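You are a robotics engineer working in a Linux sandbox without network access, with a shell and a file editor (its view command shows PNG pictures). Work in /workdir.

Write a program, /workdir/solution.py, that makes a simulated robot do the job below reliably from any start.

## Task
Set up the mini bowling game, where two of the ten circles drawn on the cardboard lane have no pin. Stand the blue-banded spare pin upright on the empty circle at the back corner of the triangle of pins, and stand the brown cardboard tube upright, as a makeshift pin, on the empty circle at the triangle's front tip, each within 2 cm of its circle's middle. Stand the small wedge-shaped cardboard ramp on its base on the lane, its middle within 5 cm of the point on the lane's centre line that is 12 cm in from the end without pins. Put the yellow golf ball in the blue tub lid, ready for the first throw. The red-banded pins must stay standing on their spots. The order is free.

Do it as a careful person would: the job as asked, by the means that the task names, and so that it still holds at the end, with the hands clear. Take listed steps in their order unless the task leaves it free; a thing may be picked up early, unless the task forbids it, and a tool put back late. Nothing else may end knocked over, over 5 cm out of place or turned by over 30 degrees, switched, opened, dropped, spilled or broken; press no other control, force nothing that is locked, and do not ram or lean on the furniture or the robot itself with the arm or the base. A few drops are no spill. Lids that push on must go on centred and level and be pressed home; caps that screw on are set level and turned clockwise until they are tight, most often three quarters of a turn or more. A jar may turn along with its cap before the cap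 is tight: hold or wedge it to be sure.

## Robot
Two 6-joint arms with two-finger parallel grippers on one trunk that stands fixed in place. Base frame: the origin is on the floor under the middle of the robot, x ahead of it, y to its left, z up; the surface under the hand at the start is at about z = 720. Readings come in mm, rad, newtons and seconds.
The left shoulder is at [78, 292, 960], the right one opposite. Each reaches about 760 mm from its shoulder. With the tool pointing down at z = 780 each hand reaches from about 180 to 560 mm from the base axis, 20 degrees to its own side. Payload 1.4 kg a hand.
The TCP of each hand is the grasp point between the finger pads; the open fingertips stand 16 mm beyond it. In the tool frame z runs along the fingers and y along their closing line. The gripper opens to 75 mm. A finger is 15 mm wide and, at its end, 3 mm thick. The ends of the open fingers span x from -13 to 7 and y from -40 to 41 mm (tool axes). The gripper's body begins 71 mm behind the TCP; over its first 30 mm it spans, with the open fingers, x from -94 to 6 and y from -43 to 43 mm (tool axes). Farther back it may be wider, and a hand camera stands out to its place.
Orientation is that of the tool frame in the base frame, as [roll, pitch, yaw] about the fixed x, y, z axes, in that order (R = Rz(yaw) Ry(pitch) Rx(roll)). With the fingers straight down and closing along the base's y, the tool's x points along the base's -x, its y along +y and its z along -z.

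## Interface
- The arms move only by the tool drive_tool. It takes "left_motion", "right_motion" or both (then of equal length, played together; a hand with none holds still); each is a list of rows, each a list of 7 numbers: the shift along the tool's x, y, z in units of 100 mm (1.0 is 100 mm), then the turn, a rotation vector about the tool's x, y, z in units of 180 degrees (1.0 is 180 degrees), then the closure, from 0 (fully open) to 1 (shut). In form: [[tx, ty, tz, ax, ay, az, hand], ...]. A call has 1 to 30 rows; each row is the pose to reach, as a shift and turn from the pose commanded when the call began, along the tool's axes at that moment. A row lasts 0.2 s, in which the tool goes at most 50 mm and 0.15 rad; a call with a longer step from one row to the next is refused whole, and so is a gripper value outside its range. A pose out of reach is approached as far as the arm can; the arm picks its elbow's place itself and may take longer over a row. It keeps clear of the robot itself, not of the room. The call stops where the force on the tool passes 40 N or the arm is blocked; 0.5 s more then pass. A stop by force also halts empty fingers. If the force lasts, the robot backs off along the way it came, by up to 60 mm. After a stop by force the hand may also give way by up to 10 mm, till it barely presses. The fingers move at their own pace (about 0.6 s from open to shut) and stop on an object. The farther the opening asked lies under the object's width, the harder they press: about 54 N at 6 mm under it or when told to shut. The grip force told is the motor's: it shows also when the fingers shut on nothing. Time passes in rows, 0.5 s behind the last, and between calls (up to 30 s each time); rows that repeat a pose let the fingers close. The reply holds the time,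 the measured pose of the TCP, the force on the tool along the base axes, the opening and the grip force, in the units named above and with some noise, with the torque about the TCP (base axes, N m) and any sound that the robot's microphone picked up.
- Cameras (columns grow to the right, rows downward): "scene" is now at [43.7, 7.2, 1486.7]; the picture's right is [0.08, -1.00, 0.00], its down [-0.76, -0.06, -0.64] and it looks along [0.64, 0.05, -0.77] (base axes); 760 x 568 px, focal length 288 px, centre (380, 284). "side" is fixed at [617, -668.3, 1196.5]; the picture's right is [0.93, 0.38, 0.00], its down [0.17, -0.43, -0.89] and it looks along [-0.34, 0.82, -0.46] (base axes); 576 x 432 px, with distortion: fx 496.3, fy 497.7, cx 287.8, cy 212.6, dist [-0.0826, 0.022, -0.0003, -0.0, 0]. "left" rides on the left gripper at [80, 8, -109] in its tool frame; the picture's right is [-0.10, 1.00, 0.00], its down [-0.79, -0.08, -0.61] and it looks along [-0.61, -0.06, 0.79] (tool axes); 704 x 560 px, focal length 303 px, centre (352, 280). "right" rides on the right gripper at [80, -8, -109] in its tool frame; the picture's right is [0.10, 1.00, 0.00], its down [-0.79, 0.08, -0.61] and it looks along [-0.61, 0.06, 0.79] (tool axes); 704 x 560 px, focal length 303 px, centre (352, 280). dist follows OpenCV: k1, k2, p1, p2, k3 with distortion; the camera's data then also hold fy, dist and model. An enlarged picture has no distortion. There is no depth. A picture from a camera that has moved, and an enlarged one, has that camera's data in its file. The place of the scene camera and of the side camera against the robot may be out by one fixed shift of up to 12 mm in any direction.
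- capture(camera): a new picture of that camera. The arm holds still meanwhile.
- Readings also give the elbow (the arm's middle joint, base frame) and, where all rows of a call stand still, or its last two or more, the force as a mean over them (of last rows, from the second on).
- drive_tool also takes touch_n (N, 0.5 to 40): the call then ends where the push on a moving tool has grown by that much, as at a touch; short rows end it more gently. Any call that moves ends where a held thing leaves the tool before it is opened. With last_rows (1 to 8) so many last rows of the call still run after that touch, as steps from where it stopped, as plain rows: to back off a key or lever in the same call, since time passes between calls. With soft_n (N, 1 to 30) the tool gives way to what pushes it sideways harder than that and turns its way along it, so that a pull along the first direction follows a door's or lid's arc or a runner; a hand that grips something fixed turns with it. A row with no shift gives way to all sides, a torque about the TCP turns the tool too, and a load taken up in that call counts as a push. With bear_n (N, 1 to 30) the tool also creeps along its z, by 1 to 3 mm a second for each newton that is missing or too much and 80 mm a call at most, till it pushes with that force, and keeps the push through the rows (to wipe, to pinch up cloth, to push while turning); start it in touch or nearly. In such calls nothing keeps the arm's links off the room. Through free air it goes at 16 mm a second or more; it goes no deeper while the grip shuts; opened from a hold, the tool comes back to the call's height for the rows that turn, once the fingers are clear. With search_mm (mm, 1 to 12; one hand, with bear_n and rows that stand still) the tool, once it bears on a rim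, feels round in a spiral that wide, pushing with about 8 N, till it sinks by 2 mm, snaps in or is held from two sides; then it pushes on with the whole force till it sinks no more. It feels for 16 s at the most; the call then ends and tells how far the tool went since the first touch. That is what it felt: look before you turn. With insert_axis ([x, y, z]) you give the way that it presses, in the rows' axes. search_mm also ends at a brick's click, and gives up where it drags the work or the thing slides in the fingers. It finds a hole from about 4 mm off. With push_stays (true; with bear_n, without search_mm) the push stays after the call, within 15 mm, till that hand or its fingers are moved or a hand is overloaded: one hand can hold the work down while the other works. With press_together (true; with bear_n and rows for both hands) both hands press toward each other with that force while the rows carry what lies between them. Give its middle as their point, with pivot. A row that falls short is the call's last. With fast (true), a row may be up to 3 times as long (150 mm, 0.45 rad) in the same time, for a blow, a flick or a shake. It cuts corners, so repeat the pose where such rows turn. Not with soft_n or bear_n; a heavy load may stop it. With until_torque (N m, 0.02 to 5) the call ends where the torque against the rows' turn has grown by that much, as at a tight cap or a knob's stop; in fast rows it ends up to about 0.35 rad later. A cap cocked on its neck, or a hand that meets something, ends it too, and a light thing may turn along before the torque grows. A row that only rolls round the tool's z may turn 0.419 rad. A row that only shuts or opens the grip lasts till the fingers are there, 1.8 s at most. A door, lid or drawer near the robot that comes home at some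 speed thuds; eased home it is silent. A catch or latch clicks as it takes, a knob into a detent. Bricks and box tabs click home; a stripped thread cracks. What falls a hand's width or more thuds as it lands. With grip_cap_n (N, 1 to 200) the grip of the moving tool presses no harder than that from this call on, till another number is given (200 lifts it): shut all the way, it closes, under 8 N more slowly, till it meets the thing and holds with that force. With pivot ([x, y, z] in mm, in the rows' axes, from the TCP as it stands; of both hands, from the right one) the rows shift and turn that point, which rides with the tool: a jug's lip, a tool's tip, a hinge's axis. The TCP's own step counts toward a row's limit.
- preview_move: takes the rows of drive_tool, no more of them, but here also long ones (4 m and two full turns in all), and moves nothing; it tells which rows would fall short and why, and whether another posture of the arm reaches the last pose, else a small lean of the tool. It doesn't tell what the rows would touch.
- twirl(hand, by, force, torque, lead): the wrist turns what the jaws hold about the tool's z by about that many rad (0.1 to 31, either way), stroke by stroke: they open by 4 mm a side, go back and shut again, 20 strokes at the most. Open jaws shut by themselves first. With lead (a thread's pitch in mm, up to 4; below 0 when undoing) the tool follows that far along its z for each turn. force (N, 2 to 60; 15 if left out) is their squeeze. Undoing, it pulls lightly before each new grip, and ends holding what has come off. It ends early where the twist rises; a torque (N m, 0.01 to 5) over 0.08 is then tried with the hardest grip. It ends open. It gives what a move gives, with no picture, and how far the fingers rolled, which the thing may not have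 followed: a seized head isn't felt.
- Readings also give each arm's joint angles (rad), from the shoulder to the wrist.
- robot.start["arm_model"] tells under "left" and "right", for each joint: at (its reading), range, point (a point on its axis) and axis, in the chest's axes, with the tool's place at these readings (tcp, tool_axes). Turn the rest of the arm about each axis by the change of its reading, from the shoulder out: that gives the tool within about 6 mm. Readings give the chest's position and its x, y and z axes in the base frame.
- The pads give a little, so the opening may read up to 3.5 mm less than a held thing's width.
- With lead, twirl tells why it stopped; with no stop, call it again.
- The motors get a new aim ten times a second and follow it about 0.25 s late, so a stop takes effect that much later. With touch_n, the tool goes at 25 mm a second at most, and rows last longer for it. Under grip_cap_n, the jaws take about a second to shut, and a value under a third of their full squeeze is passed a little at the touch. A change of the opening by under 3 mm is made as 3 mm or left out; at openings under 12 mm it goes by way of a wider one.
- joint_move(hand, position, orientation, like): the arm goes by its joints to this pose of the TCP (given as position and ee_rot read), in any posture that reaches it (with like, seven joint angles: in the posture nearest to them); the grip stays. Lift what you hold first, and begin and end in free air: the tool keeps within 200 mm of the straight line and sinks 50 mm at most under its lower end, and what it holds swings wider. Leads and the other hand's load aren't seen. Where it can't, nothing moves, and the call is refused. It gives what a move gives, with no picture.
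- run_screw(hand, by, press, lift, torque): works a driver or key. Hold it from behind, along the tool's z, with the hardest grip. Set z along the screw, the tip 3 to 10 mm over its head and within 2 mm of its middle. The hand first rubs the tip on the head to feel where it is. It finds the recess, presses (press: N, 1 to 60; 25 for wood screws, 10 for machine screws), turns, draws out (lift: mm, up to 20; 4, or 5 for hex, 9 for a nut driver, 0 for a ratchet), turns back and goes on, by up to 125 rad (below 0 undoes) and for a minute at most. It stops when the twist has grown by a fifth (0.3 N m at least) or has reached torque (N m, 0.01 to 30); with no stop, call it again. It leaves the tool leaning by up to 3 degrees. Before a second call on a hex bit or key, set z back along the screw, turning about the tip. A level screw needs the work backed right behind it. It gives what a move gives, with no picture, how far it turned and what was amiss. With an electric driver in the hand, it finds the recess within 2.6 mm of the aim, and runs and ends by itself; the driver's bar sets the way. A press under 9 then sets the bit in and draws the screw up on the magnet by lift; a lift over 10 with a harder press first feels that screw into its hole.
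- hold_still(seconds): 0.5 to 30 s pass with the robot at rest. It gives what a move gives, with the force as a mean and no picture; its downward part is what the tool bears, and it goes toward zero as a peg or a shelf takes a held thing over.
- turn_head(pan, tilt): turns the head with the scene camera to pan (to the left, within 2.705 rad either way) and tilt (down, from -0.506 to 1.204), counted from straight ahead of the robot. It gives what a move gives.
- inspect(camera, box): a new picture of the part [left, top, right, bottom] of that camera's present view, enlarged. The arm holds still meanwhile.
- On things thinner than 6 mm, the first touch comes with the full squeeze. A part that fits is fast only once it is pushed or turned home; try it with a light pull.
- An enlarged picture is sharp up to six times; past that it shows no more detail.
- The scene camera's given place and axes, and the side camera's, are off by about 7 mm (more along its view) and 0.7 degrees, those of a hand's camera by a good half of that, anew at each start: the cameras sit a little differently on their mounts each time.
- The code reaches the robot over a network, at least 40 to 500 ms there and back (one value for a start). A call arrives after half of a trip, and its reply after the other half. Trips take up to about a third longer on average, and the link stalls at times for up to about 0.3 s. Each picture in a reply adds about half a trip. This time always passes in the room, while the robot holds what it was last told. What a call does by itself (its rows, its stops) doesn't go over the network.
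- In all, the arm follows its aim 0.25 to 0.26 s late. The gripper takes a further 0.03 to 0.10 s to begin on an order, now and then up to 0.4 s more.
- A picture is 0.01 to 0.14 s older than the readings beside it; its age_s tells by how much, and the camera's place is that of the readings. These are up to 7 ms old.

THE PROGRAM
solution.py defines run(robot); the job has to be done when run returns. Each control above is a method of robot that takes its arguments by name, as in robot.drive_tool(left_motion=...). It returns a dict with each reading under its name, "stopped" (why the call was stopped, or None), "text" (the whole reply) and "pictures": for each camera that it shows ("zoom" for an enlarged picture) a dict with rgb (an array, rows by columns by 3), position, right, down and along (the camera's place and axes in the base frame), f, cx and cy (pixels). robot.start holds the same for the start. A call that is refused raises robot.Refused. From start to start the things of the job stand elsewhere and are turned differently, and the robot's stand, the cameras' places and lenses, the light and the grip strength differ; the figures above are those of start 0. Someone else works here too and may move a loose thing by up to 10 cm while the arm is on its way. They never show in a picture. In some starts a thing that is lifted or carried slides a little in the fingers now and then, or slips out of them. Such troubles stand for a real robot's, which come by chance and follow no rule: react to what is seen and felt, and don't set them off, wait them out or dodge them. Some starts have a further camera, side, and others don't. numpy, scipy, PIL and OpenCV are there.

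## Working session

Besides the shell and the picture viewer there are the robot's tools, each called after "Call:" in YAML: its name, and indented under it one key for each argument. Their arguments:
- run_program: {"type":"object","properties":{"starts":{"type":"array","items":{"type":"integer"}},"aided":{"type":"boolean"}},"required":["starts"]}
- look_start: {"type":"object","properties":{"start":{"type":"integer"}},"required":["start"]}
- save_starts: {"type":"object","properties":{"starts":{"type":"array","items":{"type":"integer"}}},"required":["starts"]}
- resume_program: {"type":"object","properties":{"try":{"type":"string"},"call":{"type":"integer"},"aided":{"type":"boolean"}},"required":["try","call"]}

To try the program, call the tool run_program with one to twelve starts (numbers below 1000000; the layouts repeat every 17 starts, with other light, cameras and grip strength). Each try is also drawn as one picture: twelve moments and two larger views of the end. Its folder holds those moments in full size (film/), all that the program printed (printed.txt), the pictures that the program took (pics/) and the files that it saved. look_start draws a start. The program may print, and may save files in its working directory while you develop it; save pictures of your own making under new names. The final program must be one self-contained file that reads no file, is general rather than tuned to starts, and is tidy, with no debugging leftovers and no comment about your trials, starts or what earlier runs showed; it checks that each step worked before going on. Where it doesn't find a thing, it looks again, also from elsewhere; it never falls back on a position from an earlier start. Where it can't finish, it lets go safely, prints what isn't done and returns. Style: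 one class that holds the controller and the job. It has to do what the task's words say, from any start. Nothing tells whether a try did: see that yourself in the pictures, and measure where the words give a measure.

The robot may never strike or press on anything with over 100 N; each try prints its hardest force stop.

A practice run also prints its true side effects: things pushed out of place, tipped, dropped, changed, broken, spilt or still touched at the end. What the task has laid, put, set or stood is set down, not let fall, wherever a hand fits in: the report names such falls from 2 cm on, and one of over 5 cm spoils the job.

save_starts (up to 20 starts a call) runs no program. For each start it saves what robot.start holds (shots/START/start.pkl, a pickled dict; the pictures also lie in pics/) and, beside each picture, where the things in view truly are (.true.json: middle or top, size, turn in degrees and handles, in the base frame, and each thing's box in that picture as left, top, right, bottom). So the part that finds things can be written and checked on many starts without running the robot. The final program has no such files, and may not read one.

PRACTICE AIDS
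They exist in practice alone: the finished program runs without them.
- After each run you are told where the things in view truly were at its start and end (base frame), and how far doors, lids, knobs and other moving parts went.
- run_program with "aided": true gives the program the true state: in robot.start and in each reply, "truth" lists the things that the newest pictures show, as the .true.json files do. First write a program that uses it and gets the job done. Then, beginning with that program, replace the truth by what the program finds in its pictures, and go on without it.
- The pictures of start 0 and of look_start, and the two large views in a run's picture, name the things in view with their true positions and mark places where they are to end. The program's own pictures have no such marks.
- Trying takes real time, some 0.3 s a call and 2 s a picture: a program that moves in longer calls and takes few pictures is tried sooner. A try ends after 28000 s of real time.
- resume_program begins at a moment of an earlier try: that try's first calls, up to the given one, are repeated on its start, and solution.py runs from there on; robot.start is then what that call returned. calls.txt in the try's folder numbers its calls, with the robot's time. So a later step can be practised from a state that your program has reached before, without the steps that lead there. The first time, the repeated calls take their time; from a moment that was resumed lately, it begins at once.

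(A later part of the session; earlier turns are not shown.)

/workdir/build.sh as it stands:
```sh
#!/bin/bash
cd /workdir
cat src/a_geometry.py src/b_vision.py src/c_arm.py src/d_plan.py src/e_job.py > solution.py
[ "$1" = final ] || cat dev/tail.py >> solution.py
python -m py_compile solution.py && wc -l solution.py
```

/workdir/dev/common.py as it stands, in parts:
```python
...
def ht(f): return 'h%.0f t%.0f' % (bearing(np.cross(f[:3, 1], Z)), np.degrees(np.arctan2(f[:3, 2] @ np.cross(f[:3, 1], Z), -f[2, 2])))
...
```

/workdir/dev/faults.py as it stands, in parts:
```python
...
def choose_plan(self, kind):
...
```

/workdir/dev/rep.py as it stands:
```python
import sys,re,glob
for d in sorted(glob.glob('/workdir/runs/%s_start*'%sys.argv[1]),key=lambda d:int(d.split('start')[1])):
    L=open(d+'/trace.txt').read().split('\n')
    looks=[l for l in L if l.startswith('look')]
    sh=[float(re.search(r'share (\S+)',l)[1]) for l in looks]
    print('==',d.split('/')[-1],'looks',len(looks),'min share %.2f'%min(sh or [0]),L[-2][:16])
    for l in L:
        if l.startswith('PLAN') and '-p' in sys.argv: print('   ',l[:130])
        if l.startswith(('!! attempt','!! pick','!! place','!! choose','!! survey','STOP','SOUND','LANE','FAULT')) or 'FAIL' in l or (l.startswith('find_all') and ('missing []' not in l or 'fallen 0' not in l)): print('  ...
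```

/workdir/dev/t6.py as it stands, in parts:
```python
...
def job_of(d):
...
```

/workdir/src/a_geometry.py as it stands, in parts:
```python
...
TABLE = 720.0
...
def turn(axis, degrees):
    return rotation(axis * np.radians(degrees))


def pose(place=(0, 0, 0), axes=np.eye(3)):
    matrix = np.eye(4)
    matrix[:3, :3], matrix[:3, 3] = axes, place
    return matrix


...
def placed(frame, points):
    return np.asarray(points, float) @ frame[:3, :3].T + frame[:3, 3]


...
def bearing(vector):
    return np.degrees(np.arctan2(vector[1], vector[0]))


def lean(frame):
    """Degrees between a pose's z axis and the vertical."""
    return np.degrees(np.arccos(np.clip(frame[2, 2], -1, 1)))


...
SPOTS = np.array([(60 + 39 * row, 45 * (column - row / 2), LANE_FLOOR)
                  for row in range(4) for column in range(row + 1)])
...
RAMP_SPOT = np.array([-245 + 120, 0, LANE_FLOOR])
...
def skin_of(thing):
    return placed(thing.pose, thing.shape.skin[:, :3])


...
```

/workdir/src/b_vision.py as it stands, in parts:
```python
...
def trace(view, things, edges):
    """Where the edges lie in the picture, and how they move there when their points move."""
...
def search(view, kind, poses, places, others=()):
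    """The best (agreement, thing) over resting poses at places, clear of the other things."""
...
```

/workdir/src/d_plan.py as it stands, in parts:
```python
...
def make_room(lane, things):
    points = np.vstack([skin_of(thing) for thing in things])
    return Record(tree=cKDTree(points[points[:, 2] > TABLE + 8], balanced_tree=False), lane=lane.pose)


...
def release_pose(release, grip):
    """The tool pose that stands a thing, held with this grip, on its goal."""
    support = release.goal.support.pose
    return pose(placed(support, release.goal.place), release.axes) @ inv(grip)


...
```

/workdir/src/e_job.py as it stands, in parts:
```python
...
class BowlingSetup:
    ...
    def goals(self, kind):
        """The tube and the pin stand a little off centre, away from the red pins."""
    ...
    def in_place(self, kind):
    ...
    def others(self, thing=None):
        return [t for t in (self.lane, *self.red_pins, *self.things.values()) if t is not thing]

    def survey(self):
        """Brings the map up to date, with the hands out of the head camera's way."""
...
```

```bash
cd /workdir && cat dev/faults.py && cat dev/tail.py && ls runs | tail -30 && python dev/rep.py 014 | head -150
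```

```text
# ======== fault injection, development only
_rng = np.random.default_rng(int(_time.time() * 1000) % 2 ** 31)
_slips = {k: _rng.integers(2, 30) for k in STEPS if _rng.random() < _PSLIP.get(k, 0)}
_moves = {k for k in LOOSE[:5] if _rng.random() < _PMOVE}
_p('FAULTS', _slips, _moves)
_drive = BowlingSetup.drive
def drive(self, arm, rows, **k):
    kind = arm.held and arm.held.kind
    if kind in _slips:
        n = _slips[kind]
        if n < len(rows):
            del _slips[kind]
            if n: _drive(self, arm, rows[:n], **k)
            _p('FAULT slip', kind, arm.held.pose[:3, 3]); print('FAULT slip', kind, arm.held.pose[:3, 3].round())
            c = max(0, 1 - (arm.width + 12) / 75)
            self.robot.drive_tool(**{arm.name + '_motion': [[0] * 6 + [c]] * 3})
            return _drive(self, arm, np.tile(arm.command, (6, 1)))
        _slips[kind] -= len(rows)
    return _drive(self, arm, rows, **k)
BowlingSetup.drive = drive
_plan = BowlingSetup.choose_plan
def choose_plan(self, kind):
    for k in [kind] + ['lid'] * (kind == 'ball'):
        if k in _moves and k in self.things:
            _moves.discard(k); t = self.things[k]; old = t.pose
            for _ in range(50):
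                d = turn(Z, _rng.uniform(0, 360)) @ X * _rng.uniform(15, 100); t.pose = shifted(old, d)
                if t.pose[0, 3] > 230 and clearance(make_room(self.lane, self.others(t)), t.pose[None], t.shape.skin[:, :3])[0] > 15 and placed(inv(self.lane.pose), t.pose[:3, 3])[1] > 130: break
            else: t.pose = old; continue
            _p('FAULT move', k, d); print('FAULT move', k, d.round())
    return _plan(self, kind)
BowlingSetup.choose_plan = choose_plan


# ======== development only
import pickle as _pk, time as _time
np.set_printoptions(precision=1, suppress=True, linewidth=200)
_T = open('trace.txt', 'w'); _LOG = []; _N = [0]
def _p(*a): print(*a, file=_T, flush=True)
def _wrap(name, after):
    old = getattr(BowlingSetup, name)
    def new(self, *a, **k):
        t = _time.time()
        try: r = old(self, *a, **k)
        except Exception as e:
            _p('!!', name, repr(e)); raise
        after(self, r, _time.time() - t, *a, **k); return r
    setattr(BowlingSetup, name, new)
def _over(view, things, name):
    im = np.ascontiguousarray(view.rgb[..., ::-1]).astype(np.uint8)
    tr = trace(view, things, visible_edges(view, things))
    for p in tr.pixels: cv2.circle(im, (int(p[0]), int(p[1])), 0, (0, 255, 0), 1)
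    _N[0] += 1; cv2.imwrite('o%03d_%s.jpg' % (_N[0], name), im)
_mv = make_view
def make_view(picture, frame):
    global _V
    _V = _mv(picture, frame); _V.rgb = picture['rgb']; _V.picture = picture; return _V
_look = BowlingSetup.look
def look(self, arm, target=None):
    t = _time.time(); before = tool_pose(arm); g = arm.held and arm.held.grip; tp = target and target.pose
    state = dict(arm={k: v for k, v in vars(arm).items() if k != 'held'}, held=arm.held and arm.held.kind, grip=g, target=target and target.kind,
                 things=[(x.kind, x.pose) for x in self.others()])
    r = _look(self, arm, target); things = self.others(); _over(_V, things, arm.name)
    state['picture'] = {k: v for k, v in _V.picture.items() if k != 'rgb'}; state['n'] = _N[0]; _LOG.append(('look', state))
    sh, ln = agreement(_V, things); tw = twist_between(before, tool_pose(arm))
    k = np.array([x is not arm.held for x in things])
    s = 'look %d %s %s share %.2f at %s corr %s %s' % (_N[0], arm.name, 'ok' if r.matched else 'FAIL', sh[k] @ ln[k] / max(ln[k].sum(), 1), tool_pose(arm)[:3, 3], tw[:3], np.degrees(tw[3:]))
    s += ' ' + ' '.join('%s:%.2f/%d' % (x.kind, a, b) for x, a, b in zip(things, sh, ln) if b > 30 and x.kind != 'red pin')
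    if arm.held:
        d = twist_between(g, arm.held.grip); s += ' | held %s lean %.1f dgrip %s %s' % (arm.held.pose[:3, 3], lean(arm.held.pose), placed(arm.held.grip, HOLDS[arm.held.kind].point) - placed(g, HOLDS[arm.held.kind].point), np.degrees(d[3:]))
    if target: s += ' | dtarget %s' % twist_between(tp, target.pose)[:3]
    _p(s, '%.1fs' % (_time.time() - t)); return r
BowlingSetup.look = look
def _a(self, r, t, view, kinds):
    _pk.dump((dict(view.picture, rgb=view.rgb.astype(np.uint8)), view.pose, view.free, [(x.kind, x.pose) for x in self.others()]), open('v%03d.pkl' % (_N[0] + 1), 'wb')) if r else 0
    _over(view, self.others(), 'survey'); sh, ln = agreement(view, self.others())
    _p('find_all %d missing %s red %.2f fallen %d' % (_N[0], r, sh[1:9].min(), self.fallen_pins), ' '.join('%s %s y%.0f l%.0f %.2f;' % (x.kind, x.pose[:3, 3], bearing(x.pose[:, 0]), lean(x.pose), a) for x, a in zip(self.others(), sh) if x.kind != 'red pin'), '%.0fs' % t)
_wrap('find_all', _a)
_wrap('find_lane', lambda self, r, t, view: r or _p('LANE NOT FOUND'))
def _ht(f): return 'h%.0f t%.0f' % (bearing(np.cross(f[:3, 1], Z)), np.degrees(np.arctan2(f[:3, 2] @ np.cross(f[:3, 1], Z), -f[2, 2])))
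_wrap('choose_plan', lambda self, r, t, kind: _p('!! choose none', kind) if r is None else _p('PLAN', kind, r.arm.name, r.grasp[:3, 3], _ht(r.grasp), '->', r.release.goal.place, _ht(release_pose(r.release, r.grip)), 'merit %.1f' % r.merit, 'z', r.route.corners[1][2, 3].round(), '%.0fs' % t))
_wrap('choose_route', lambda self, r, t, arm, g: _p('ROUTE', r[0].goal.place, _ht(r[1].corners[1]), 'merit %.1f' % r[0].merit, r[1].corners[1][:3, 3], '%.0fs' % t))
_wrap('set_opening', lambda self, r, t, arm, o, **k: _p('opening', arm.name, o, '->', arm.width))
_follow = BowlingSetup.follow
def follow(self, arm, path, **k):
    q0, c0, sag = arm.joints, arm.command, arm.sag
    try: _follow(self, arm, path, **k)
    finally:
        tw = twist_between(tool_pose(arm, path[-1]), tool_pose(arm))
        _LOG.append(('follow', dict(arm=arm.name, q0=q0, c0=c0, sag=sag, path=path, q=arm.joints, c=arm.command)))
        _p('  follow', arm.name, len(path), tool_pose(arm)[:3, 3], 'miss', tw[:3], np.degrees(tw[3:]), 'F', np.array(_R[arm.name + '_force']), 'w', arm.width, 't', _R['clock'])
BowlingSetup.follow = follow
def _rd(self, r, t, reply):
    global _R; _R = reply
    if reply.get('stopped'): _p('STOPPED', reply['stopped'])
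    for k in reply:
        if 'sound' in k or 'hear' in k: _p('SOUND', reply[k])
_wrap('read', _rd)
_wrap('pick', lambda *a: 0); _wrap('place', lambda *a: 0); _wrap('survey', lambda *a: 0)
_wrap('robot_allows', lambda self, r, t, *a: r or _p('preview refused'))
def run(robot):
    t = _time.time()
    try: BowlingSetup(robot).run()
    finally:
        _pk.dump(_LOG, open('log.pkl', 'wb')); _p('real time', _time.time() - t)
008_start26
008_start27
008_start28
008_start29
008_start31
008_start33
009_start26
010_start26
011_start26
012_start26
013_start101
013_start215
013_start333
013_start34
013_start36
013_start39
013_start4444
013_start47
013_start49
013_start50
013_start52
013_start60
014_start34
014_start36
014_start39
014_start47
014_start49
014_start50
014_start52
014_start60
== 014_start34 looks 40 min share 0.77 real time 648.14
    FAULTS {'tube': np.int64(28), 'pin': np.int64(24), 'ball': np.int64(4)} set()
    FAULT slip tube [604.5 148.7 806.3]
    !! place RuntimeError('it slipped out of the fingers')
    FAULT slip pin [539.3 307.4 805.6]
    !! place RuntimeError('it slipped out of the fingers')
    FAULT slip ball [289.5 178.6 730.2]
== 014_start36 looks 83 min share 0.74 real time 1771.0
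    FAULTS {'tube': np.int64(4), 'pin': np.int64(22)} {'ball', 'pin'}
    FAULT slip tube [362.3 147.1 735. ]
    !! place RuntimeError('the arm fell short')
    FAULT move pin [33.2 62.8  0. ]
    !! pick RuntimeError('the pin is no longer where it was')
    FAULT slip pin [484.6 303.2 803.9]
    !! place RuntimeError('it slipped out of the fingers')
    find_all 43 missing ['pin'] red 0.83 fallen 0 lane [567.8 116.7 720. ] y90 l0 0.89; ramp [
    find_all 44 missing ['pin'] red 0.81 fallen 0 lane [567.8 116.7 720. ] y90 l0 0.89; ramp [
    find_all 45 missing ['pin'] red 0.78 fallen 0 lane [567.8 116.7 720. ] y90 l0 0.90; ramp [
    find_all 47 missing ['pin'] red 0.77 fallen 0 lane [567.8 116.7 720. ] y90 l0 0.89; ramp [
    find_all 49 missing ['pin'] red 0.00 fallen 0 lane [567.8 116.7 720. ] y90 l0 0.92; ramp [
    !! choose none pin
    find_all 52 missing ['pin'] red 0.82 fallen 0 lane [567.8 116.7 720. ] y90 l0 0.89; ramp [
    find_all 53 missing ['pin'] red 0.82 fallen 0 lane [567.8 116.7 720. ] y90 l0 0.90; ramp [
    find_all 54 missing ['pin'] red 0.79 fallen 0 lane [567.8 116.7 720. ] y90 l0 0.90; ramp [
    find_all 56 missing ['pin'] red 0.80 fallen 0 lane [567.8 116.7 720. ] y90 l0 0.89; ramp [
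    find_all 58 missing ['pin'] red 0.00 fallen 0 lane [567.8 116.7 720. ] y90 l0 0.95; ramp [
    find_all 60 missing ['pin'] red 0.76 fallen 0 lane [567.8 116.7 720. ] y90 l0 0.87; ramp [
    find_all 62 missing ['pin'] red 0.41 fallen 0 lane [567.8 116.7 720. ] y90 l0 0.97; ramp [
    find_all 64 missing ['pin'] red 0.00 fallen 0 lane [567.8 116.7 720. ] y90 l0 0.87; ramp [
    find_all 66 missing ['pin'] red 0.00 fallen 0 lane [567.8 116.7 720. ] y90 l0 0.94; ramp [
    find_all 68 missing ['pin'] red 0.62 fallen 0 lane [567.8 116.7 720. ] y90 l0 0.91; ramp [
    find_all 70 missing ['pin'] red 0.00 fallen 0 lane [567.8 116.7 720. ] y90 l0 0.84; ramp [
    FAULT move ball [-8.8 15.8  0. ]
    !! pick RuntimeError('the ball is no longer where it was')
    find_all 73 missing ['pin'] red 0.81 fallen 0 lane [567.8 116.7 720. ] y90 l0 0.89; ramp [
    find_all 74 missing ['pin'] red 0.82 fallen 0 lane [567.8 116.7 720. ] y90 l0 0.90; ramp [
    find_all 75 missing ['pin'] red 0.79 fallen 0 lane [567.8 116.7 720. ] y90 l0 0.90; ramp [
    find_all 77 missing ['pin'] red 0.78 fallen 0 lane [567.8 116.7 720. ] y90 l0 0.90; ramp [
    find_all 79 missing ['pin'] red 0.00 fallen 0 lane [567.8 116.7 720. ] y90 l0 0.99; ramp [
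    find_all 81 missing ['pin'] red 0.74 fallen 0 lane [567.8 116.7 720. ] y90 l0 0.87; ramp [
    find_all 83 missing ['pin'] red 0.41 fallen 0 lane [567.8 116.7 720. ] y90 l0 0.97; ramp [
    find_all 85 missing ['pin'] red 0.00 fallen 0 lane [567.8 116.7 720. ] y90 l0 0.88; ramp [
    find_all 87 missing ['pin'] red 0.00 fallen 0 lane [567.8 116.7 720. ] y90 l0 0.95; ramp [
    find_all 89 missing ['pin'] red 0.72 fallen 0 lane [567.8 116.7 720. ] y90 l0 0.93; ramp [
    find_all 91 missing ['pin'] red 0.00 fallen 0 lane [567.8 116.7 720. ] y90 l0 0.85; ramp [
    find_all 101 missing ['pin'] red 0.83 fallen 0 lane [567.8 116.7 720. ] y90 l0 0.88; ramp 
    find_all 102 missing ['pin'] red 0.81 fallen 0 lane [567.8 116.7 720. ] y90 l0 0.89; ramp 
    find_all 103 missing ['pin'] red 0.78 fallen 0 lane [567.8 116.7 720. ] y90 l0 0.89; ramp 
    find_all 105 missing ['pin'] red 0.78 fallen 0 lane [567.8 116.7 720. ] y90 l0 0.90; ramp 
    find_all 107 missing ['pin'] red 0.00 fallen 0 lane [567.8 116.7 720. ] y90 l0 0.84; ramp 
    find_all 109 missing ['pin'] red 0.77 fallen 0 lane [567.8 116.7 720. ] y90 l0 0.86; ramp 
    find_all 111 missing ['pin'] red 0.41 fallen 0 lane [567.8 116.7 720. ] y90 l0 0.98; ramp 
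    find_all 113 missing ['pin'] red 0.00 fallen 0 lane [567.8 116.7 720. ] y90 l0 0.87; ramp 
    find_all 115 missing ['pin'] red 0.00 fallen 0 lane [567.8 116.7 720. ] y90 l0 0.93; ramp 
    find_all 117 missing ['pin'] red 0.67 fallen 0 lane [567.8 116.7 720. ] y90 l0 0.92; ramp 
    find_all 119 missing ['pin'] red 0.00 fallen 0 lane [567.8 116.7 720. ] y90 l0 0.86; ramp 
    !! choose none pin
    find_all 120 missing ['pin'] red 0.81 fallen 0 lane [567.8 116.7 720. ] y90 l0 0.89; ramp 
    find_all 121 missing ['pin'] red 0.82 fallen 0 lane [567.8 116.7 720. ] y90 l0 0.89; ramp 
    find_all 122 missing ['pin'] red 0.76 fallen 0 lane [567.8 116.7 720. ] y90 l0 0.89; ramp 
    find_all 124 missing ['pin'] red 0.78 fallen 0 lane [567.8 116.7 720. ] y90 l0 0.88; ramp 
    find_all 126 missing ['pin'] red 0.00 fallen 0 lane [567.8 116.7 720. ] y90 l0 0.84; ramp 
    find_all 128 missing ['pin'] red 0.75 fallen 0 lane [567.8 116.7 720. ] y90 l0 0.86; ramp 
    find_all 130 missing ['pin'] red 0.42 fallen 0 lane [567.8 116.7 720. ] y90 l0 0.98; ramp 
    find_all 132 missing ['pin'] red 0.00 fallen 0 lane [567.8 116.7 720. ] y90 l0 0.88; ramp 
    find_all 134 missing ['pin'] red 0.00 fallen 0 lane [567.8 116.7 720. ] y90 l0 0.92; ramp 
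    find_all 136 missing ['pin'] red 0.66 fallen 0 lane [567.8 116.7 720. ] y90 l0 0.93; ramp 
    find_all 138 missing ['pin'] red 0.00 fallen 0 lane [567.8 116.7 720. ] y90 l0 0.88; ramp 
== 014_start39 looks 76 min share 0.61 real time 1198.4
    FAULTS {'ramp': np.int64(5), 'tube': np.int64(20), 'ball': np.int64(7)} {'ball', 'pin', 'l
    !! pick RuntimeError('the ramp is no longer where it was')
    FAULT slip ramp [366.2 -56.  748.1]
    !! place RuntimeError('the arm fell short')
    !! place RuntimeError('the arm fell short')
    STOPPED stopped in row 4 (right hand): the force on the tool changed by as much as was ask
    FAULT slip tube [493.4 150.  805.5]
    !! place RuntimeError('it slipped out of the fingers')
    FAULT move pin [-80.2 -41.    0. ]
    !! pick RuntimeError('the pin is no longer where it was')
    FAULT move ball [86.5 44.7  0. ]
    FAULT move lid [ 5.1 33.2  0. ]
    !! pick RuntimeError('the ball is no longer where it was')
    FAULT slip ball [224.5  81.7 754.8]
    !! place RuntimeError('it slipped out of the fingers')
== 014_start47 looks 61 min share 0.13 real time 1015.7
    FAULTS {'ramp': np.int64(21)} {'pin', 'ramp', 'ball'}
    FAULT move ramp [-16.1 -43.5   0. ]
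    look 3 left FAIL share 0.16 at [494.5 -68.7 878.4] corr [0. 0. 0.] [0. 0. 0.] lane:0.52/80 ramp:0.05/1072 lid:0.28/231 white ball:0.49/167 | dtarget [
    look 4 left FAIL share 0.13 at [494.8 -69.  879.1] corr [0. 0. 0.] [0. 0. 0.] lane:0.24/72 ramp:0.05/1066 lid:0.28/215 white ball:0.45/172 | dtarget [
    !! pick RuntimeError("the hand camera's picture does not match the map")
    FAULT slip ramp [586.2   5.  790. ]
    !! place RuntimeError('the arm fell short')
    !! place RuntimeError('the arm fell short')
    STOPPED stopped in row 1 (left hand): the force on the tool changed by as much as was aske
    FAULT move pin [ 13.5 -36.1   0. ]
    !! pick RuntimeError('the pin is no longer where it was')
    !! pick RuntimeError('the ramp seems to have moved')
    FAULT move ball [  6.7 -34.4   0. ]
    !! pick RuntimeError('the ball is no longer where it was')
== 014_start49 looks 46 min share 0.69 real time 703.79
    FAULTS {} {'ramp', 'ball', 'lid'}
    FAULT move ramp [-2.5 86.2  0. ]
    !! pick RuntimeError('the ramp is no longer where it was')
    FAULT move ball [75.9 36.1  0. ]
    FAULT move lid [53.9 55.5  0. ]
    !! pick RuntimeError('the lid seems to have moved')
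== 014_start50 looks 50 min share 0.74 real time 852.60
    FAULTS {'tube': np.int64(19), 'pin': np.int64(17)} set()
    !! pick RuntimeError('the ramp is no longer where it was')
    !! pick RuntimeError('the ramp seems to have moved')
    FAULT slip tube [498.9 197.5 803.8]
    !! place RuntimeError('it slipped out of the fingers')
    FAULT slip pin [491.7 328.7 804.6]
    !! place RuntimeError('it slipped out of the fingers')
    !! choose none pin
    !! choose none pin
== 014_start52 looks 53 min share 0.63 real time 834.69
    FAULTS {'ramp': np.int64(4), 'pin': np.int64(24), 'ball': np.int64(12)} {'ball'}
    FAULT slip ramp [439.  -72.7 729.4]
    !! place RuntimeError('the arm fell short')
    !! pick RuntimeError('the ramp is no longer where it was')
    FAULT slip pin [539.8 304.2 804.9]
    !! place RuntimeError('it slipped out of the fingers')
    FAULT move ball [-45.9  66.1   0. ]
    !! pick RuntimeError('the ball is no longer where it was')
    FAULT slip ball [348.1  -5.  753.8]
    STOPPED stopped in row 4 (right hand): the held thing left the tool; the commanded pose is
    !! place RuntimeError('it slipped out of the fingers')
== 014_start60 looks 55 min share 0.74 real time 905.63
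    FAULTS {'ramp': np.int64(21), 'tube': np.int64(8)} {'ball', 'lid'}
    FAULT slip ramp [523.6  13.3 790.1]
    !! place RuntimeError('it slipped out of the fingers')
    FAULT slip tube [325.7 212.9 779.4]
    !! place RuntimeError('it slipped out of the fingers')
    FAULT move ball [ 25.7 -13.3   0. ]
    FAULT move lid [ 4.4 76.8  0. ]
    !! pick RuntimeError('the lid seems to have moved')
```

```bash
cd /workdir && python dev/rep.py 013 | cut -c1-200; for s in 39 50; do echo == $s; grep -v '  follow' runs/014_start$s/trace.txt | head -24 | cut -c1-330; done; ls runs/014_start39 | head -20
```

```text
== 013_start34 looks 45 min share 0.76 real time 1115.3
== 013_start36 looks 44 min share 0.82 real time 1217.7
== 013_start39 looks 44 min share 0.75 real time 1157.5
    find_all 1 missing ['ball'] red 0.80 fallen 0 lane [574.9 106.1 720. ] y90 l0 0.90; ramp [
== 013_start47 looks 42 min share 0.77 real time 1058.6
== 013_start49 looks 44 min share 0.77 real time 1095.3
== 013_start50 looks 45 min share 0.82 real time 1111.4
== 013_start52 looks 43 min share 0.83 real time 1083.6
== 013_start60 looks 44 min share 0.79 real time 1118.5
== 013_start101 looks 46 min share 0.80 real time 1146.6
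== 013_start215 looks 45 min share 0.78 real time 1123.8
== 013_start333 looks 44 min share 0.80 real time 1120.2
== 013_start4444 looks 44 min share 0.80 real time 1090.0
== 39
FAULTS {'ramp': np.int64(5), 'tube': np.int64(20), 'ball': np.int64(7)} {'ball', 'pin', 'lid'}
find_all 1 missing [] red 0.82 fallen 0 lane [574.9 106.1 720. ] y90 l0 0.88; ramp [409.    3.  722.5] y82 l0 0.97; tube [355.1 173.2 720.2] y0 l0 0.96; lid [ 251.7 -154.9  721. ] y0 l0 1.00; ball [224.5  78.1 719. ] y0 l0 1.00; pin [373.1 254.  720.7] y-0 l0 0.87; white ball [ 278.6 -261.8  720.3] y-0 l0 1.00; 24s
PLAN ramp right [398.2 -72.2 789.9] h82 t25 -> [-125.    0.    3.] h70 t25 merit 34.9 z 863.0 38s
look 2 right ok share 0.91 at [ 387.9 -128.5  950.7] corr [  8.5 -11.6   0.7] [-0.5 -1.3 -2.3] lane:0.88/1871 ramp:0.94/1082 tube:0.96/495 lid:1.00/71 ball:1.00/160 pin:0.87/109 9.6s
opening right 75 -> 75.0
look 3 right ok share 0.69 at [397.5 -78.9 874.8] corr [-0.3 -4.2 -0.1] [-1.   0.2  0.2] lane:0.92/2105 ramp:0.12/1264 tube:1.00/345 lid:0.82/169 ball:1.00/160 pin:0.77/144 | dtarget [5.7 0.7 0. ] 17.4s
!! pick RuntimeError('the ramp is no longer where it was')
find_all 4 missing [] red 0.81 fallen 0 lane [574.9 106.1 720. ] y90 l0 0.89; tube [355.1 173.2 720.2] y0 l0 0.97; lid [ 251.7 -154.5  721.7] y0 l0 1.00; ball [224.4  78.2 718.9] y0 l0 1.00; pin [372.6 254.1 720.8] y-0 l1 0.85; white ball [ 278.3 -261.3  720.7] y-0 l0 1.00; ramp [369.2 -55.8 719.6] y81 l0 0.93; 14s
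PLAN ramp right [ 357.  -130.8  787.1] h81 t25 -> [-125.    0.    3.] h70 t25 merit 34.8 z 863.0 19s
opening right 75 -> 75.0
look 5 right ok share 0.91 at [ 359.3 -132.   877.3] corr [-0.5 -0.6  0.4] [ 0.1  0.1 -0.1] lane:0.95/2226 tube:0.98/303 lid:0.70/362 ball:1.00/128 pin:0.72/104 ramp:0.89/1349 | dtarget [-0.7 -0.3  0.3] 4.3s
look 6 right ok share 0.94 at [ 356.  -132.   840.6] corr [ 0.2 -0.1  0.2] [-0.  -0.1  0. ] lane:0.95/1838 tube:0.99/309 lid:0.96/406 ball:1.00/86 pin:0.65/84 ramp:0.92/1273 | dtarget [-0.1 -0.   0.4] 2.0s
look 7 right ok share 0.95 at [ 355.8 -132.2  806.8] corr [0.2 0.3 0.5] [ 0.1 -0.  -0.1] lane:0.98/1537 tube:1.00/164 lid:0.94/412 ball:1.00/47 pin:0.64/67 ramp:0.92/1087 | dtarget [ 0.1 -0.9  0.2] 3.9s
look 8 right ok share 0.96 at [ 355.6 -131.9  787.9] corr [-0.9  0.1 -0.1] [-0.   0.3  0.1] lane:0.97/1339 tube:1.00/131 lid:0.97/432 pin:0.66/58 ramp:0.97/855 | dtarget [ 0.3 -0.3  0.2] 2.6s
opening right 0 -> 56.4
look 9 right ok share 0.97 at [ 353.9 -132.7  800.1] corr [-0.1  0.   0. ] [0.1 0.1 0. ] lane:0.98/1548 tube:1.00/148 lid:0.96/427 ball:0.82/75 pin:0.78/67 ramp:0.97/716 | held [366.5 -56.8 735.7] lean 0.4 dgrip [ 0.   0.2 -0.5] [-0.1 -0.2  0.5] 1.7s
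ROUTE [-125.    0.    3.] h71 t25 merit 16.6 [547.5 -90.8 860.7] 4s
FAULT slip ramp [366.2 -56.  748.1]
!! place RuntimeError('the arm fell short')
ROUTE [-80. 180.   0.] h91 t25 merit 16.6 [394.  -49.3 804.7] 4s
look 10 right ok share 0.91 at [398.6 -47.4 812.2] corr [ 0.5 -0.6 -2.2] [-0.1 -0.2 -0. ] lane:0.98/1422 tube:0.99/259 lid:0.85/136 ball:1.00/184 pin:0.78/156 ramp:0.77/657 | held [401.8  25.1 744.4] lean 3.0 dgrip [ 1.2 -1.2 -0.4] [ 0.2  2.7 -0.4] 6.4s
look 11 right ok share 0.90 at [400.8 -46.6 809.4] corr [ 1.  -0.4  0.6] [ 0.1 -0.2 -0. ] lane:0.96/1568 tube:1.00/284 lid:0.78/36 ball:1.00/181 pin:0.77/161 ramp:0.81/622 | held [404.6  26.6 742.8] lean 1.8 dgrip [ 0.4 -0.3 -0. ] [-0.5  2.5  0.2] 2.2s
look 12 right ok share 0.90 at [401.  -44.8 805.5] corr [ 0.9 -0.   0.5] [ 0.1 -0.1 -0.1] lane:0.96/1571 tube:0.96/261 ball:1.00/192 pin:0.76/139 ramp:0.76/599 | held [405.7  33.8 743.3] lean 2.3 dgrip [-2.  -0.6  0.6] [-0.4 -0.2  0.1] 4.0s
!! place RuntimeError('the arm fell short')
== 50
FAULTS {'tube': np.int64(19), 'pin': np.int64(17)} set()
find_all 1 missing [] red 0.81 fallen 0 lane [653.7 166.9 720. ] y90 l0 0.89; ramp [486.4  49.4 721.3] y82 l0 0.98; tube [388.3 195.9 719.9] y0 l0 0.98; lid [ 331.2 -104.2  721.8] y0 l0 1.00; ball [400.9  55.6 719.7] y-0 l0 1.00; pin [398.8 300.9 720.8] y-0 l0 0.93; white ball [ 361.5 -204.2  721. ] y-0 l0 1.00; 23s
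PLAN ramp right [475.9 -26.1 787.4] h82 t44 -> [-125.    0.    3.] h60 t44 merit 31.1 z 862.0 36s
look 2 right ok share 0.93 at [ 375.6 -120.2  953.1] corr [-7.7 -2.3  2.3] [-2.6 -2.3  2.4] lane:0.98/795 ramp:0.88/704 tube:0.90/420 lid:1.00/423 ball:1.00/139 pin:0.81/197 white ball:0.99/198 5.2s
opening right 75 -> 75.0
look 3 right ok share 0.79 at [475.3 -26.8 872.2] corr [-0.9  1.6 -3.2] [-2.4  0.6  1.1] lane:0.96/1927 ramp:0.35/950 tube:1.00/200 ball:1.00/216 pin:0.76/142 | dtarget [2.7 0.5 0. ] 4.8s
!! pick RuntimeError('the ramp is no longer where it was')
find_all 4 missing [] red 0.81 fallen 0 lane [653.7 166.9 720. ] y90 l0 0.89; tube [388.1 195.8 720.2] y-0 l0 0.99; lid [ 331.2 -104.2  722.1] y0 l0 1.00; ball [400.8  55.4 719.5] y-0 l0 1.00; pin [398.5 300.7 720.9] y-0 l0 0.93; white ball [ 361.4 -204.1  721.3] y-0 l0 1.00; ramp [484.7 121.3 721.5] y82 l0 0.96; 39s
PLAN ramp right [474.6  45.8 787.5] h82 t44 -> [-125.    0.    3.] h50 t44 merit 29.2 z 870.0 30s
opening right 75 -> 75.0
look 5 right ok share 0.89 at [474.1  45.5 876.1] corr [ 0.7 -0.9 -0.1] [ 0.1 -0.  -0.2] lane:0.94/1901 tube:1.00/472 ball:1.00/210 pin:0.72/161 ramp:0.93/880 | dtarget [ 0.7 -2.  -0.2] 5.7s
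look 6 right ok share 0.91 at [474.8  46.4 842.2] corr [-0.6  1.8  0.2] [ 0.2 -0.1  0.1] lane:0.94/1803 tube:0.99/299 ball:1.00/320 pin:0.66/140 ramp:0.95/870 | dtarget [ 0.3 -0.2  0. ] 2.3s
look 7 right ok share 0.94 at [475.9  45.2 807.1] corr [-0.2  0.7  0.2] [-0.  -0.1  0. ] lane:0.96/1658 tube:1.00/142 ball:1.00/313 ramp:0.99/779 | dtarget [-1.  -1.2 -0.1] 3.0s
look 8 right ok share 0.96 at [474.8  43.7 785.3] corr [-0.1 -0.7 -1.5] [-0.1  0.2 -0.1] lane:0.98/1324 tube:0.98/119 ball:1.00/306 ramp:0.96/661 | dtarget [ 0.1 -0.2 -0.1] 1.6s
opening right 0 -> 56.3
look 9 right ok share 0.91 at [471.3  40.4 787.5] corr [-0.3  0.5 -0.4] [ 0.1 -0.1  0.1] lane:0.97/1364 tube:0.99/130 ball:1.00/332 ramp:0.95/464 | held [479.7 117.6 726.1] lean 1.1 dgrip [-1.4  0.2  1.1] [-0.  -0.8  0.2] 2.0s
ROUTE [-125.    0.    3.] h51 t43 merit 12.3 [605.  -18.  865.4] 6s
look 10 right ok share 0.87 at [602.6 -19.9 869.3] corr [-1.7 -1.4  1.9] [ 0.3 -0.  -0.3] lane:0.91/1969 pin:0.42/81 ramp:1.00/456 | held [652.8  40.8 808. ] lean 0.2 dgrip [-0.9  0.1  0.7] [-0.   0.5  0. ] 4.4s
look 11 right ok share 0.88 at [603.9 -19.8 848.3] corr [-0.1 -0.1 -0.8] [-0.1  0.  -0. ] lane:0.93/2043 pin:0.33/50 ramp:1.00/456 | held [653.9  41.1 786.4] lean 0.5 dgrip [-0.3  0.1  0.4] [-0.   0.2  0. ] 3.6s
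look 12 right ok share 0.89 at [604.8 -20.5 820.1] corr [-0.2  0.2 -0.3] [ 0.  -0.1 -0. ] lane:0.94/2097 ramp:1.00/454 | held [655.   40.6 758.6] lean 0.4 dgrip [-0.2  0.  -0. ] [ 0.   0.4 -0. ] 1.9s
look 13 right ok share 0.91 at [605.  -20.  796.9] corr [ 0.2 -0.1  0.3] [ 0.  -0.1  0. ] lane:0.94/2047 ramp:1.00/458 | held [655.6  42.1 736.6] lean 0.5 dgrip [-0.2  0.1  0.1] [-0.  -0.5  0. ] 2.6s
look 14 right ok share 0.82 at [603.1 -20.7 787.7] corr [ 0.5 -0.7 -1.4] [ 0.   0.2 -0.3] lane:0.82/2052 ramp:0.99/454 | held [654.   40.9 727.3] lean 0.1 dgrip [-0.4  0.  -0.3] [ 0.  -0.3  0. ] 2.0s
look 15 right ok share 0.82 at [605.2 -19.5 787. ] corr [-0.1  0.   0. ] [-0.   0.   0.1] lane:0.83/2053 ramp:0.99/446 | held [655.7  42.5 727.2] lean 0.3 dgrip [-0.3  0.  -0.4] [-0.  -0.2  0. ] 3.4s
look 16 right ok share 0.91 at [605.5 -20.7 786.3] corr [ 0.5 -1.1  0.7] [ 0.1 -0.1  0. ] lane:0.95/2049 ramp:0.99/438 | held [656.1  41.4 727.2] lean 0.4 dgrip [-0.3  0.  -0.3] [ 0.   0.1 -0. ] 2.6s
calls.txt
film
film.png
log.pkl
o001_survey.jpg
o002_right.jpg
o003_right.jpg
o004_survey.jpg
o005_right.jpg
o006_right.jpg
o007_right.jpg
o008_right.jpg
o009_right.jpg
o010_right.jpg
o011_right.jpg
o012_right.jpg
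o013_survey.jpg
o014_right.jpg
o015_right.jpg
o016_right.jpg
```

```bash
cd /workdir && python - <<'E'
import glob,re,numpy as np
for f in sorted(glob.glob('runs/0*/trace.txt')):
    for l in open(f):
        m=re.search(r'held \[(.*?)\] lean (\S+) dgrip \[(.*?)\] \[(.*?)\]',l)
        if m:
            d=np.array(m[3].split(),float); a=np.array(m[4].split(),float)
            if np.linalg.norm(d)>4 or np.linalg.norm(a)>6:
                k=re.findall(r'(\w+):\d',l)
                print(f[5:-10], l.split()[1], m[1], m[2], d, a)
E
ls runs | cut -c1-3 | uniq -c; cat dev/t6.py; tail -5 runs/014_start36/calls.txt | cut -c1-200
```

```text
008_start29 22 568.6 198.8 781.5 1.2 [ 3.6 -0.1  4.6] [-0.1 -0.7  0.1]
008_start31 22 631.  156.9 780.4 0.2 [5.1 0.1 6.4] [ 0.  -0.1 -0. ]
013_start101 22 663.7 213.7 799.4 1.3 [ 2.4 -0.3  5.7] [-0.1  1.6  0.1]
014_start34 42 318.9 -94.8 738.2 0.7 [-0.1  0.  15.5] [0. 0. 0.]
014_start36 19 390.9 190.2 736.6 3.4 [ 0.8 -0.5  4.5] [ 0.2 -3.3 -0.1]
014_start36 21 389.1 192.2 723.5 1.7 [ 5.  -0.3  4.6] [ 0.4 -0.7 -0.2]
014_start47 11 475.2   3.8 792.3 5.8 [-4.8  0.4  2.3] [-0.1 -5.9 -0. ]
014_start47 12 478.3  -2.4 766.  7.2 [-6.2  0.6  0.4] [-0.2 -7.2  0.1]
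      1 002
      1 003
      2 004
     10 005
      1 006
      4 007
     12 008
      1 009
      1 010
      1 011
      1 012
     12 013
      8 014
from common import *
from multiprocessing import Pool
def job_of(d):
    L=pickle.load(open(d+'/log.pkl','rb')); looks=[l for k,l in L if k=='look']
    job=BowlingSetup.__new__(BowlingSetup); T=[body(k,p) for k,p in looks[0]['things']]
    job.lane=T[0]; job.red_pins=T[1:9]; job.things={t.kind:t for t in T[9:]}; job.corner=9
    st=pickle.load(open('/workdir/shots/0/start.pkl','rb')); job.arms=[make_arm(n,st) for n in ('left','right')]
    for arm in job.arms:
        own=[l['arm'] for l in looks if l['arm']['name']==arm.name]
        if own and ERR: arm.errors=own[min(5,len(own)-1)]['errors']
    job.robot_allows=lambda *a:True
    return job
ERR=True
def one(d):
    job=job_of(d); out=d[-7:]+' %s'%job.lane.pose[:2,3].round()
    for kind in STEPS:
        t=time.time(); r=job.choose_plan(kind)
        if not r: out+=' | %s NONE'%kind; continue
        end=release_pose(r.release,r.grip); room=make_room(job.lane,job.others(job.things[kind]))
        out+=' | %s %s %s>%s g%.0f,%.0f e%.2f %s%.0fs'%(kind[0],r.arm.name[0],ht(r.grasp).replace(' ',''),ht(end).split()[0],hand_clearance(room,r.grasp[None],opening_for(kind))[0],hand_clearance(room,end[None],HOLDS[kind].width+RELEASE)[0],solve_anywhere(r.arm,[r.route.corners[1]])[0][0,2],'ASIDE ' if r.release.goal.place[2]==0 else '',time.time()-t)
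        job.things[kind].pose=end@r.grip
    return out
if __name__=='__main__':
    ds=[d for a in sys.argv[1:] for d in sorted(glob.glob('/workdir/runs/'+a))]
    with Pool(2) as p:
        for o in p.imap(one,ds): print(o,flush=True)
440 1098.3 s drive_tool
441 1098.6 s capture
442 1108.1 s drive_tool
443 1108.4 s capture
444 1118.5 s drive_tool
```

```bash
cd /workdir && ls runs/014_start36/film runs/014_start50/film | head -40; python - <<'E'
import cv2,numpy as np,glob
a=cv2.imread(glob.glob('runs/014_start36/o043*')[0]); print(a.shape)
b=cv2.imread(sorted(glob.glob('runs/014_start50/o*survey.jpg'))[-1]); print(b.shape)
h=min(a.shape[0],b.shape[0])
im=np.hstack([a[:h//2+50,:a.shape[1]//2+100],b[:h//2+50,:b.shape[1]//2+100]])
cv2.imwrite('dev/t.png',im); print(im.shape)
E
```

```text
runs/014_start36/film:
00_0s.png
01_76s.png
02_124s.png
03_189s.png
04_275s.png
05_380s.png
06_482s.png
07_653s.png
08_768s.png
09_860s.png
10_974s.png
11_1119s.png

runs/014_start50/film:
00_0s.png
01_43s.png
02_79s.png
03_106s.png
04_136s.png
05_161s.png
06_186s.png
07_235s.png
08_302s.png
09_357s.png
10_413s.png
11_452s.png
(911, 1479, 3)
(909, 1477, 3)
(504, 1677, 3)
```

View /workdir/dev/t.png

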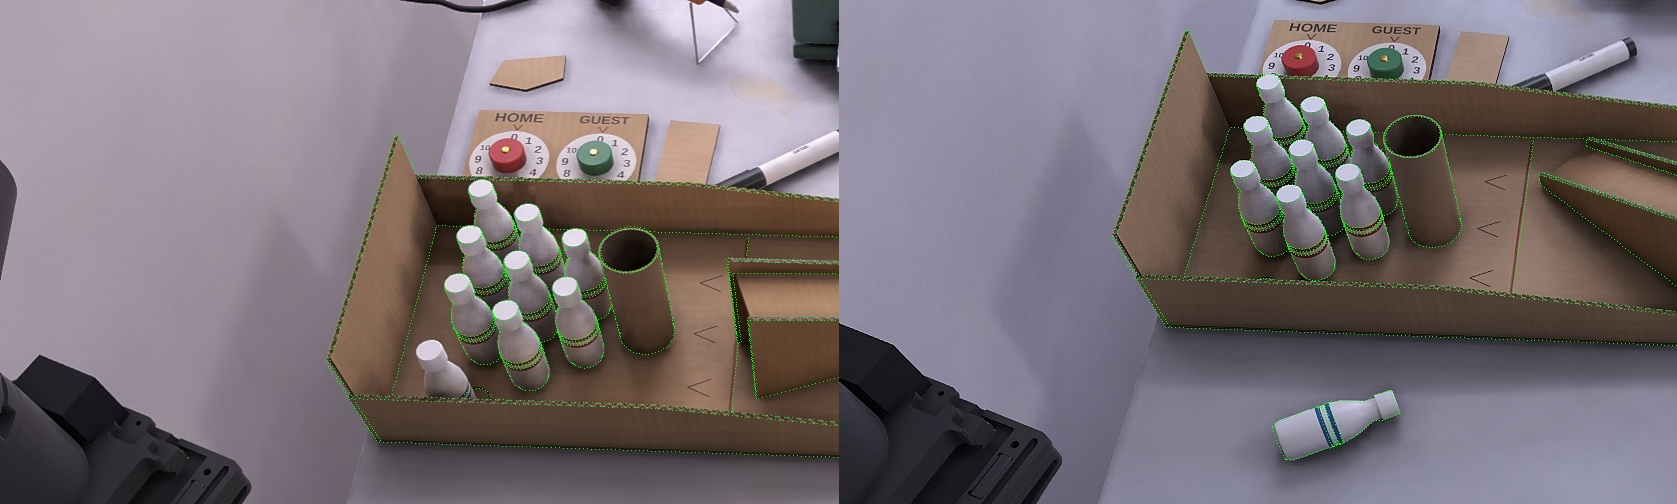

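```bash
cd /workdir && ./build.sh final && cat dev/common.py | head -40 && cat > dev/t10.py <<'E'
"""Offline: can a fallen pin/tube be brought to its goal (in up to 3 moves)?"""
from common import *
from multiprocessing import Pool
from t6 import job_of
import io, contextlib
def case(args):
    d,kind,seed=args; rng=np.random.default_rng(seed); job=job_of(d); lane=job.lane
    job.things['ramp'].pose=lane.pose@pose(RAMP_SPOT)
    if kind=='pin': job.things['tube'].pose=lane.pose@pose(SPOTS[0]-8*X)
    t=job.things[kind]; a=t.pose[:3,3].copy(); b=job.goals(kind)[0]; b=placed(lane.pose,b.place)
    room=make_room(lane,job.others(t))
    for _ in range(500):
        lying=rng.random()<0.7
        p=a+(b-a)*rng.random()+np.r_[rng.normal(0,60 if lying else 15,2),0]; p[2]=TABLE
        loc=placed(inv(lane.pose),p); inside=(np.abs(loc[:2])<(245,105)).all()
        if loc[0]>235 or loc[1]<-100 or p[0]<200: continue
        r,h=t.shape.profile.max(0)
        t.pose=pose(p+3*inside*Z,turn(Z,rng.uniform(0,360)))@(pose((-h/2,0,r),turn(Y,90)) if lying else pose())
        pts=skin_of(t)
        if room.tree.query(pts)[0].min()>2.5 and placed(inv(lane.pose),pts)[:,0].max()<242: break
    out='%s %s %s %s loc %s axis %4.0f:'%(d[-3:],kind,'lying  ' if lying else 'upright','in ' if inside else 'out',loc[:2].round(),bearing(t.pose[:,2]) if lying else 0)
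    t0=time.time(); ok=False
    for i in range(4):
        with contextlib.redirect_stdout(io.StringIO()): r=job.choose_plan(kind)
        if not r: out+=' NONE'; break
        end=release_pose(r.release,r.grip); t.pose=end@r.grip
        out+=' %s %s>%s%s'%(r.arm.name[0],ht(r.grasp).replace(' ',''),ht(end).replace(' ',''),'(lay)' if lean(t.pose)>45 else '')
        if job.in_place(kind): ok=True; break
    return ok,out+' %.0fs'%(time.time()-t0)
if __name__=='__main__':
    ds=sorted(glob.glob('/workdir/runs/013_*')); n=int(sys.argv[1]); first=int(sys.argv[2]) if len(sys.argv)>2 else 0
    cases=[(ds[i%len(ds)],('pin','tube')[i//len(ds)%2],i) for i in range(first,first+n)]
    good=0
    with Pool(2) as p:
        for i,(ok,o) in enumerate(p.imap(case,cases)): print(first+i,'OK ' if ok else 'BAD',o,flush=True); good+=ok
    print(good,'of',n)
E
cd dev && OMP_NUM_THREADS=1 timeout 570 python t10.py 48
```

```text
1517 solution.py
import pickle,time,glob,numpy as np,sys
exec(''.join(open(f).read() for f in sorted(glob.glob('/workdir/src/*.py'))))
np.set_printoptions(precision=2,suppress=True,linewidth=200)
def surveys():
    for d in sorted(glob.glob('/workdir/runs/00[45]_start*')):
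        st,log=pickle.load(open(d+'/log.pkl','rb'))
        yield int(d.split('start')[1]),st,log
def true_things(log):
    out={}
    for l in log:
        tr=l[3].get('truth')
        if isinstance(tr,dict): tr=tr.get('things',[t for v in tr.values() if isinstance(v,list) for t in v])
        for t in tr or []:
            k={'blue-banded spare pin':'pin','cardboard tube':'tube','small trial ramp':'ramp','tub lid':'lid','golf ball':'ball','front pin spot':'front'}.get(t['name'])
            if k=='ball' and t['centre'][1]<-150: k='white'
            if k: out[k]=(np.array(t.get('centre',t.get('top'))),t['yaw'])
    out['lane']=(out['front'][0]-[0,60,0],90)
    return out
def draw(view,rgb,things,others=(),scale=1):
    im=cv2.resize(np.ascontiguousarray(rgb[...,::-1]),None,fx=scale,fy=scale,interpolation=cv2.INTER_CUBIC)
    if things:
        tr=trace(view,things,visible_edges(view,things,others))
        for p in tr.pixels*scale: cv2.circle(im,(int(p[0]),int(p[1])),0,(0,255,0),1)
    return im

def ht(f): return 'h%.0f t%.0f' % (bearing(np.cross(f[:3, 1], Z)), np.degrees(np.arctan2(f[:3, 2] @ np.cross(f[:3, 1], Z), -f[2, 2])))
def fake_job(st,T):
    job=BowlingSetup(Record(start=st))
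    job.lane=body('lane',pose([*T['lane'][0][:2],720],turn(Z,90))); job.corner=9
    job.red_pins=[body('red pin',job.lane.pose@pose(SPOTS[i])) for i in range(1,9)]
    for k in ('ramp','tube','pin','ball','lid'):
        job.things[k]=body(k,pose([*T[k][0][:2],720],turn(Z,T[k][1] if k=='ramp' else 0)))
    job.robot_allows=lambda *a:True
    return job
0 BAD 101 pin lying   out loc [154. 166.] axis  -67: NONE 2s
1 OK  215 pin upright out loc [167. 159.] axis    0: l h10t15>h10t15 3s
2 OK  333 pin lying   out loc [ 16. 200.] axis -144: l h36t25>h89t-65 l h0t25>h10t25 12s
3 BAD t34 pin lying   out loc [121. 161.] axis   34: NONE 1s
4 OK  t36 pin upright out loc [161. 143.] axis    0: l h10t0>h16t0 3s
5 BAD t39 pin lying   out loc [205. 196.] axis   -0: NONE 1s
6 BAD 444 pin lying   out loc [150. 341.] axis -117: NONE 1s
7 OK  t47 pin upright out loc [146. 214.] axis    0: l h0t25>h2t25 3s
8 BAD t49 pin lying   out loc [160. 153.] axis  -47: NONE 1s
9 OK  t50 pin upright out loc [159. 226.] axis    0: l h0t25>h-7t25 4s
10 OK  t52 pin upright out loc [138. 222.] axis    0: l h-20t15>h-25t15 4s
11 OK  t60 pin upright out loc [162. 241.] axis    0: l h10t0>h16t0 3s
12 OK  101 tube lying   out loc [ 39. 167.] axis  -51: l h-51t15>h-110t-75 l h-70t38>h-10t38 21s
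13 OK  215 tube upright in  loc [54. 17.] axis    0: l h-70t38>h-69t38 2s
14 OK  333 tube upright out loc [  8. 177.] axis    0: l h-20t44>h-22t44 3s
15 OK  t34 tube upright in  loc [45. 22.] axis    0: l h-60t32>h-7t32 2s
16 OK  t36 tube upright in  loc [51. 62.] axis    0: l h0t25>h-70t25 2s
17 OK  t39 tube upright out loc [ 44. 193.] axis    0: l h-20t25>h-68t25 5s
18 BAD 444 tube lying   in  loc [40. 32.] axis  -19: NONE 2s
19 OK  t47 tube upright in  loc [67. 55.] axis    0: l h20t38>h-9t38 2s
20 OK  t49 tube lying   out loc [-28. 219.] axis   19: l h-161t-22>h10t68 8s
21 OK  t50 tube upright out loc [ 69. 131.] axis    0: l h0t38>h-7t38 3s
22 BAD t52 tube lying   out loc [  4. 278.] axis  165: NONE 6s
23 OK  t60 tube upright out loc [ 55. 188.] axis    0: l h-20t15>h-70t15 7s
24 OK  101 pin lying   out loc [143. 249.] axis -157: l h23t25>h90t-65 l h-10t25>h-10t25 18s
25 OK  215 pin lying   out loc [ 19. 270.] axis    1: l h1t-22>h9t68 5s
26 OK  333 pin upright out loc [165. 140.] axis    0: l h10t25>h10t25 3s
27 OK  t34 pin upright out loc [141. 204.] axis    0: l h-10t15>h-30t15 3s
28 BAD t36 pin lying   out loc [192. 331.] axis -143: NONE 1s
29 BAD t39 pin lying   out loc [154. 145.] axis   47: NONE 1s
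30 OK  444 pin lying   out loc [148. 231.] axis  -78: l h-78t-35>h0t55 8s
31 OK  t47 pin upright out loc [141. 214.] axis    0: l h0t25>h-3t25 3s
32 BAD t49 pin lying   out loc [125. 153.] axis   84: NONE 1s
33 OK  t50 pin lying   out loc [181. 180.] axis -171: l h9t25>h-100t-65 l h0t25>h-0t25 17s
34 OK  t52 pin upright out loc [151. 128.] axis    0: l h0t15>h-13t15 4s
35 OK  t60 pin lying   out loc [192. 173.] axis  -67: l h113t15>h90t-75 l h10t0>h10t0 19s
36 OK  101 tube lying   out loc [ 25. 175.] axis -114: l h-114t-22>h20t68 10s
37 OK  215 tube upright in  loc [53. 49.] axis    0: l h20t25>h-6t25 2s
38 OK  333 tube lying   out loc [-61. 172.] axis  -60: l h-60t44>h-101t-46 l h-10t38>h-10t38 11s
39 OK  t34 tube upright out loc [ 47. 152.] axis    0: l h-10t38>h-10t38 4s
40 OK  t36 tube upright in  loc [58. 75.] axis    0: l h-10t25>h-68t25 5s
41 OK  t39 tube upright in  loc [63. 51.] axis    0: l h20t25>h-66t25 4s
42 OK  444 tube upright in  loc [56. 62.] axis    0: l h10t32>h-2t32 2s
43 OK  t47 tube lying   out loc [ 21. 241.] axis -149: l h31t25>h-109t-65 l h-10t38>h-10t38 22s
44 OK  t49 tube lying   out loc [105. 164.] axis   58: l h-122t-35>h50t55 16s
45 OK  t50 tube upright in  loc [34. 44.] axis    0: l h-10t38>h-11t38 1s
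46 OK  t52 tube upright out loc [ 51. 234.] axis    0: l h-30t32>h-67t32 4s
47 OK  t60 tube lying   out loc [ 31. 224.] axis   65: l h65t38>h-110t-52 15s
38 of 48
```

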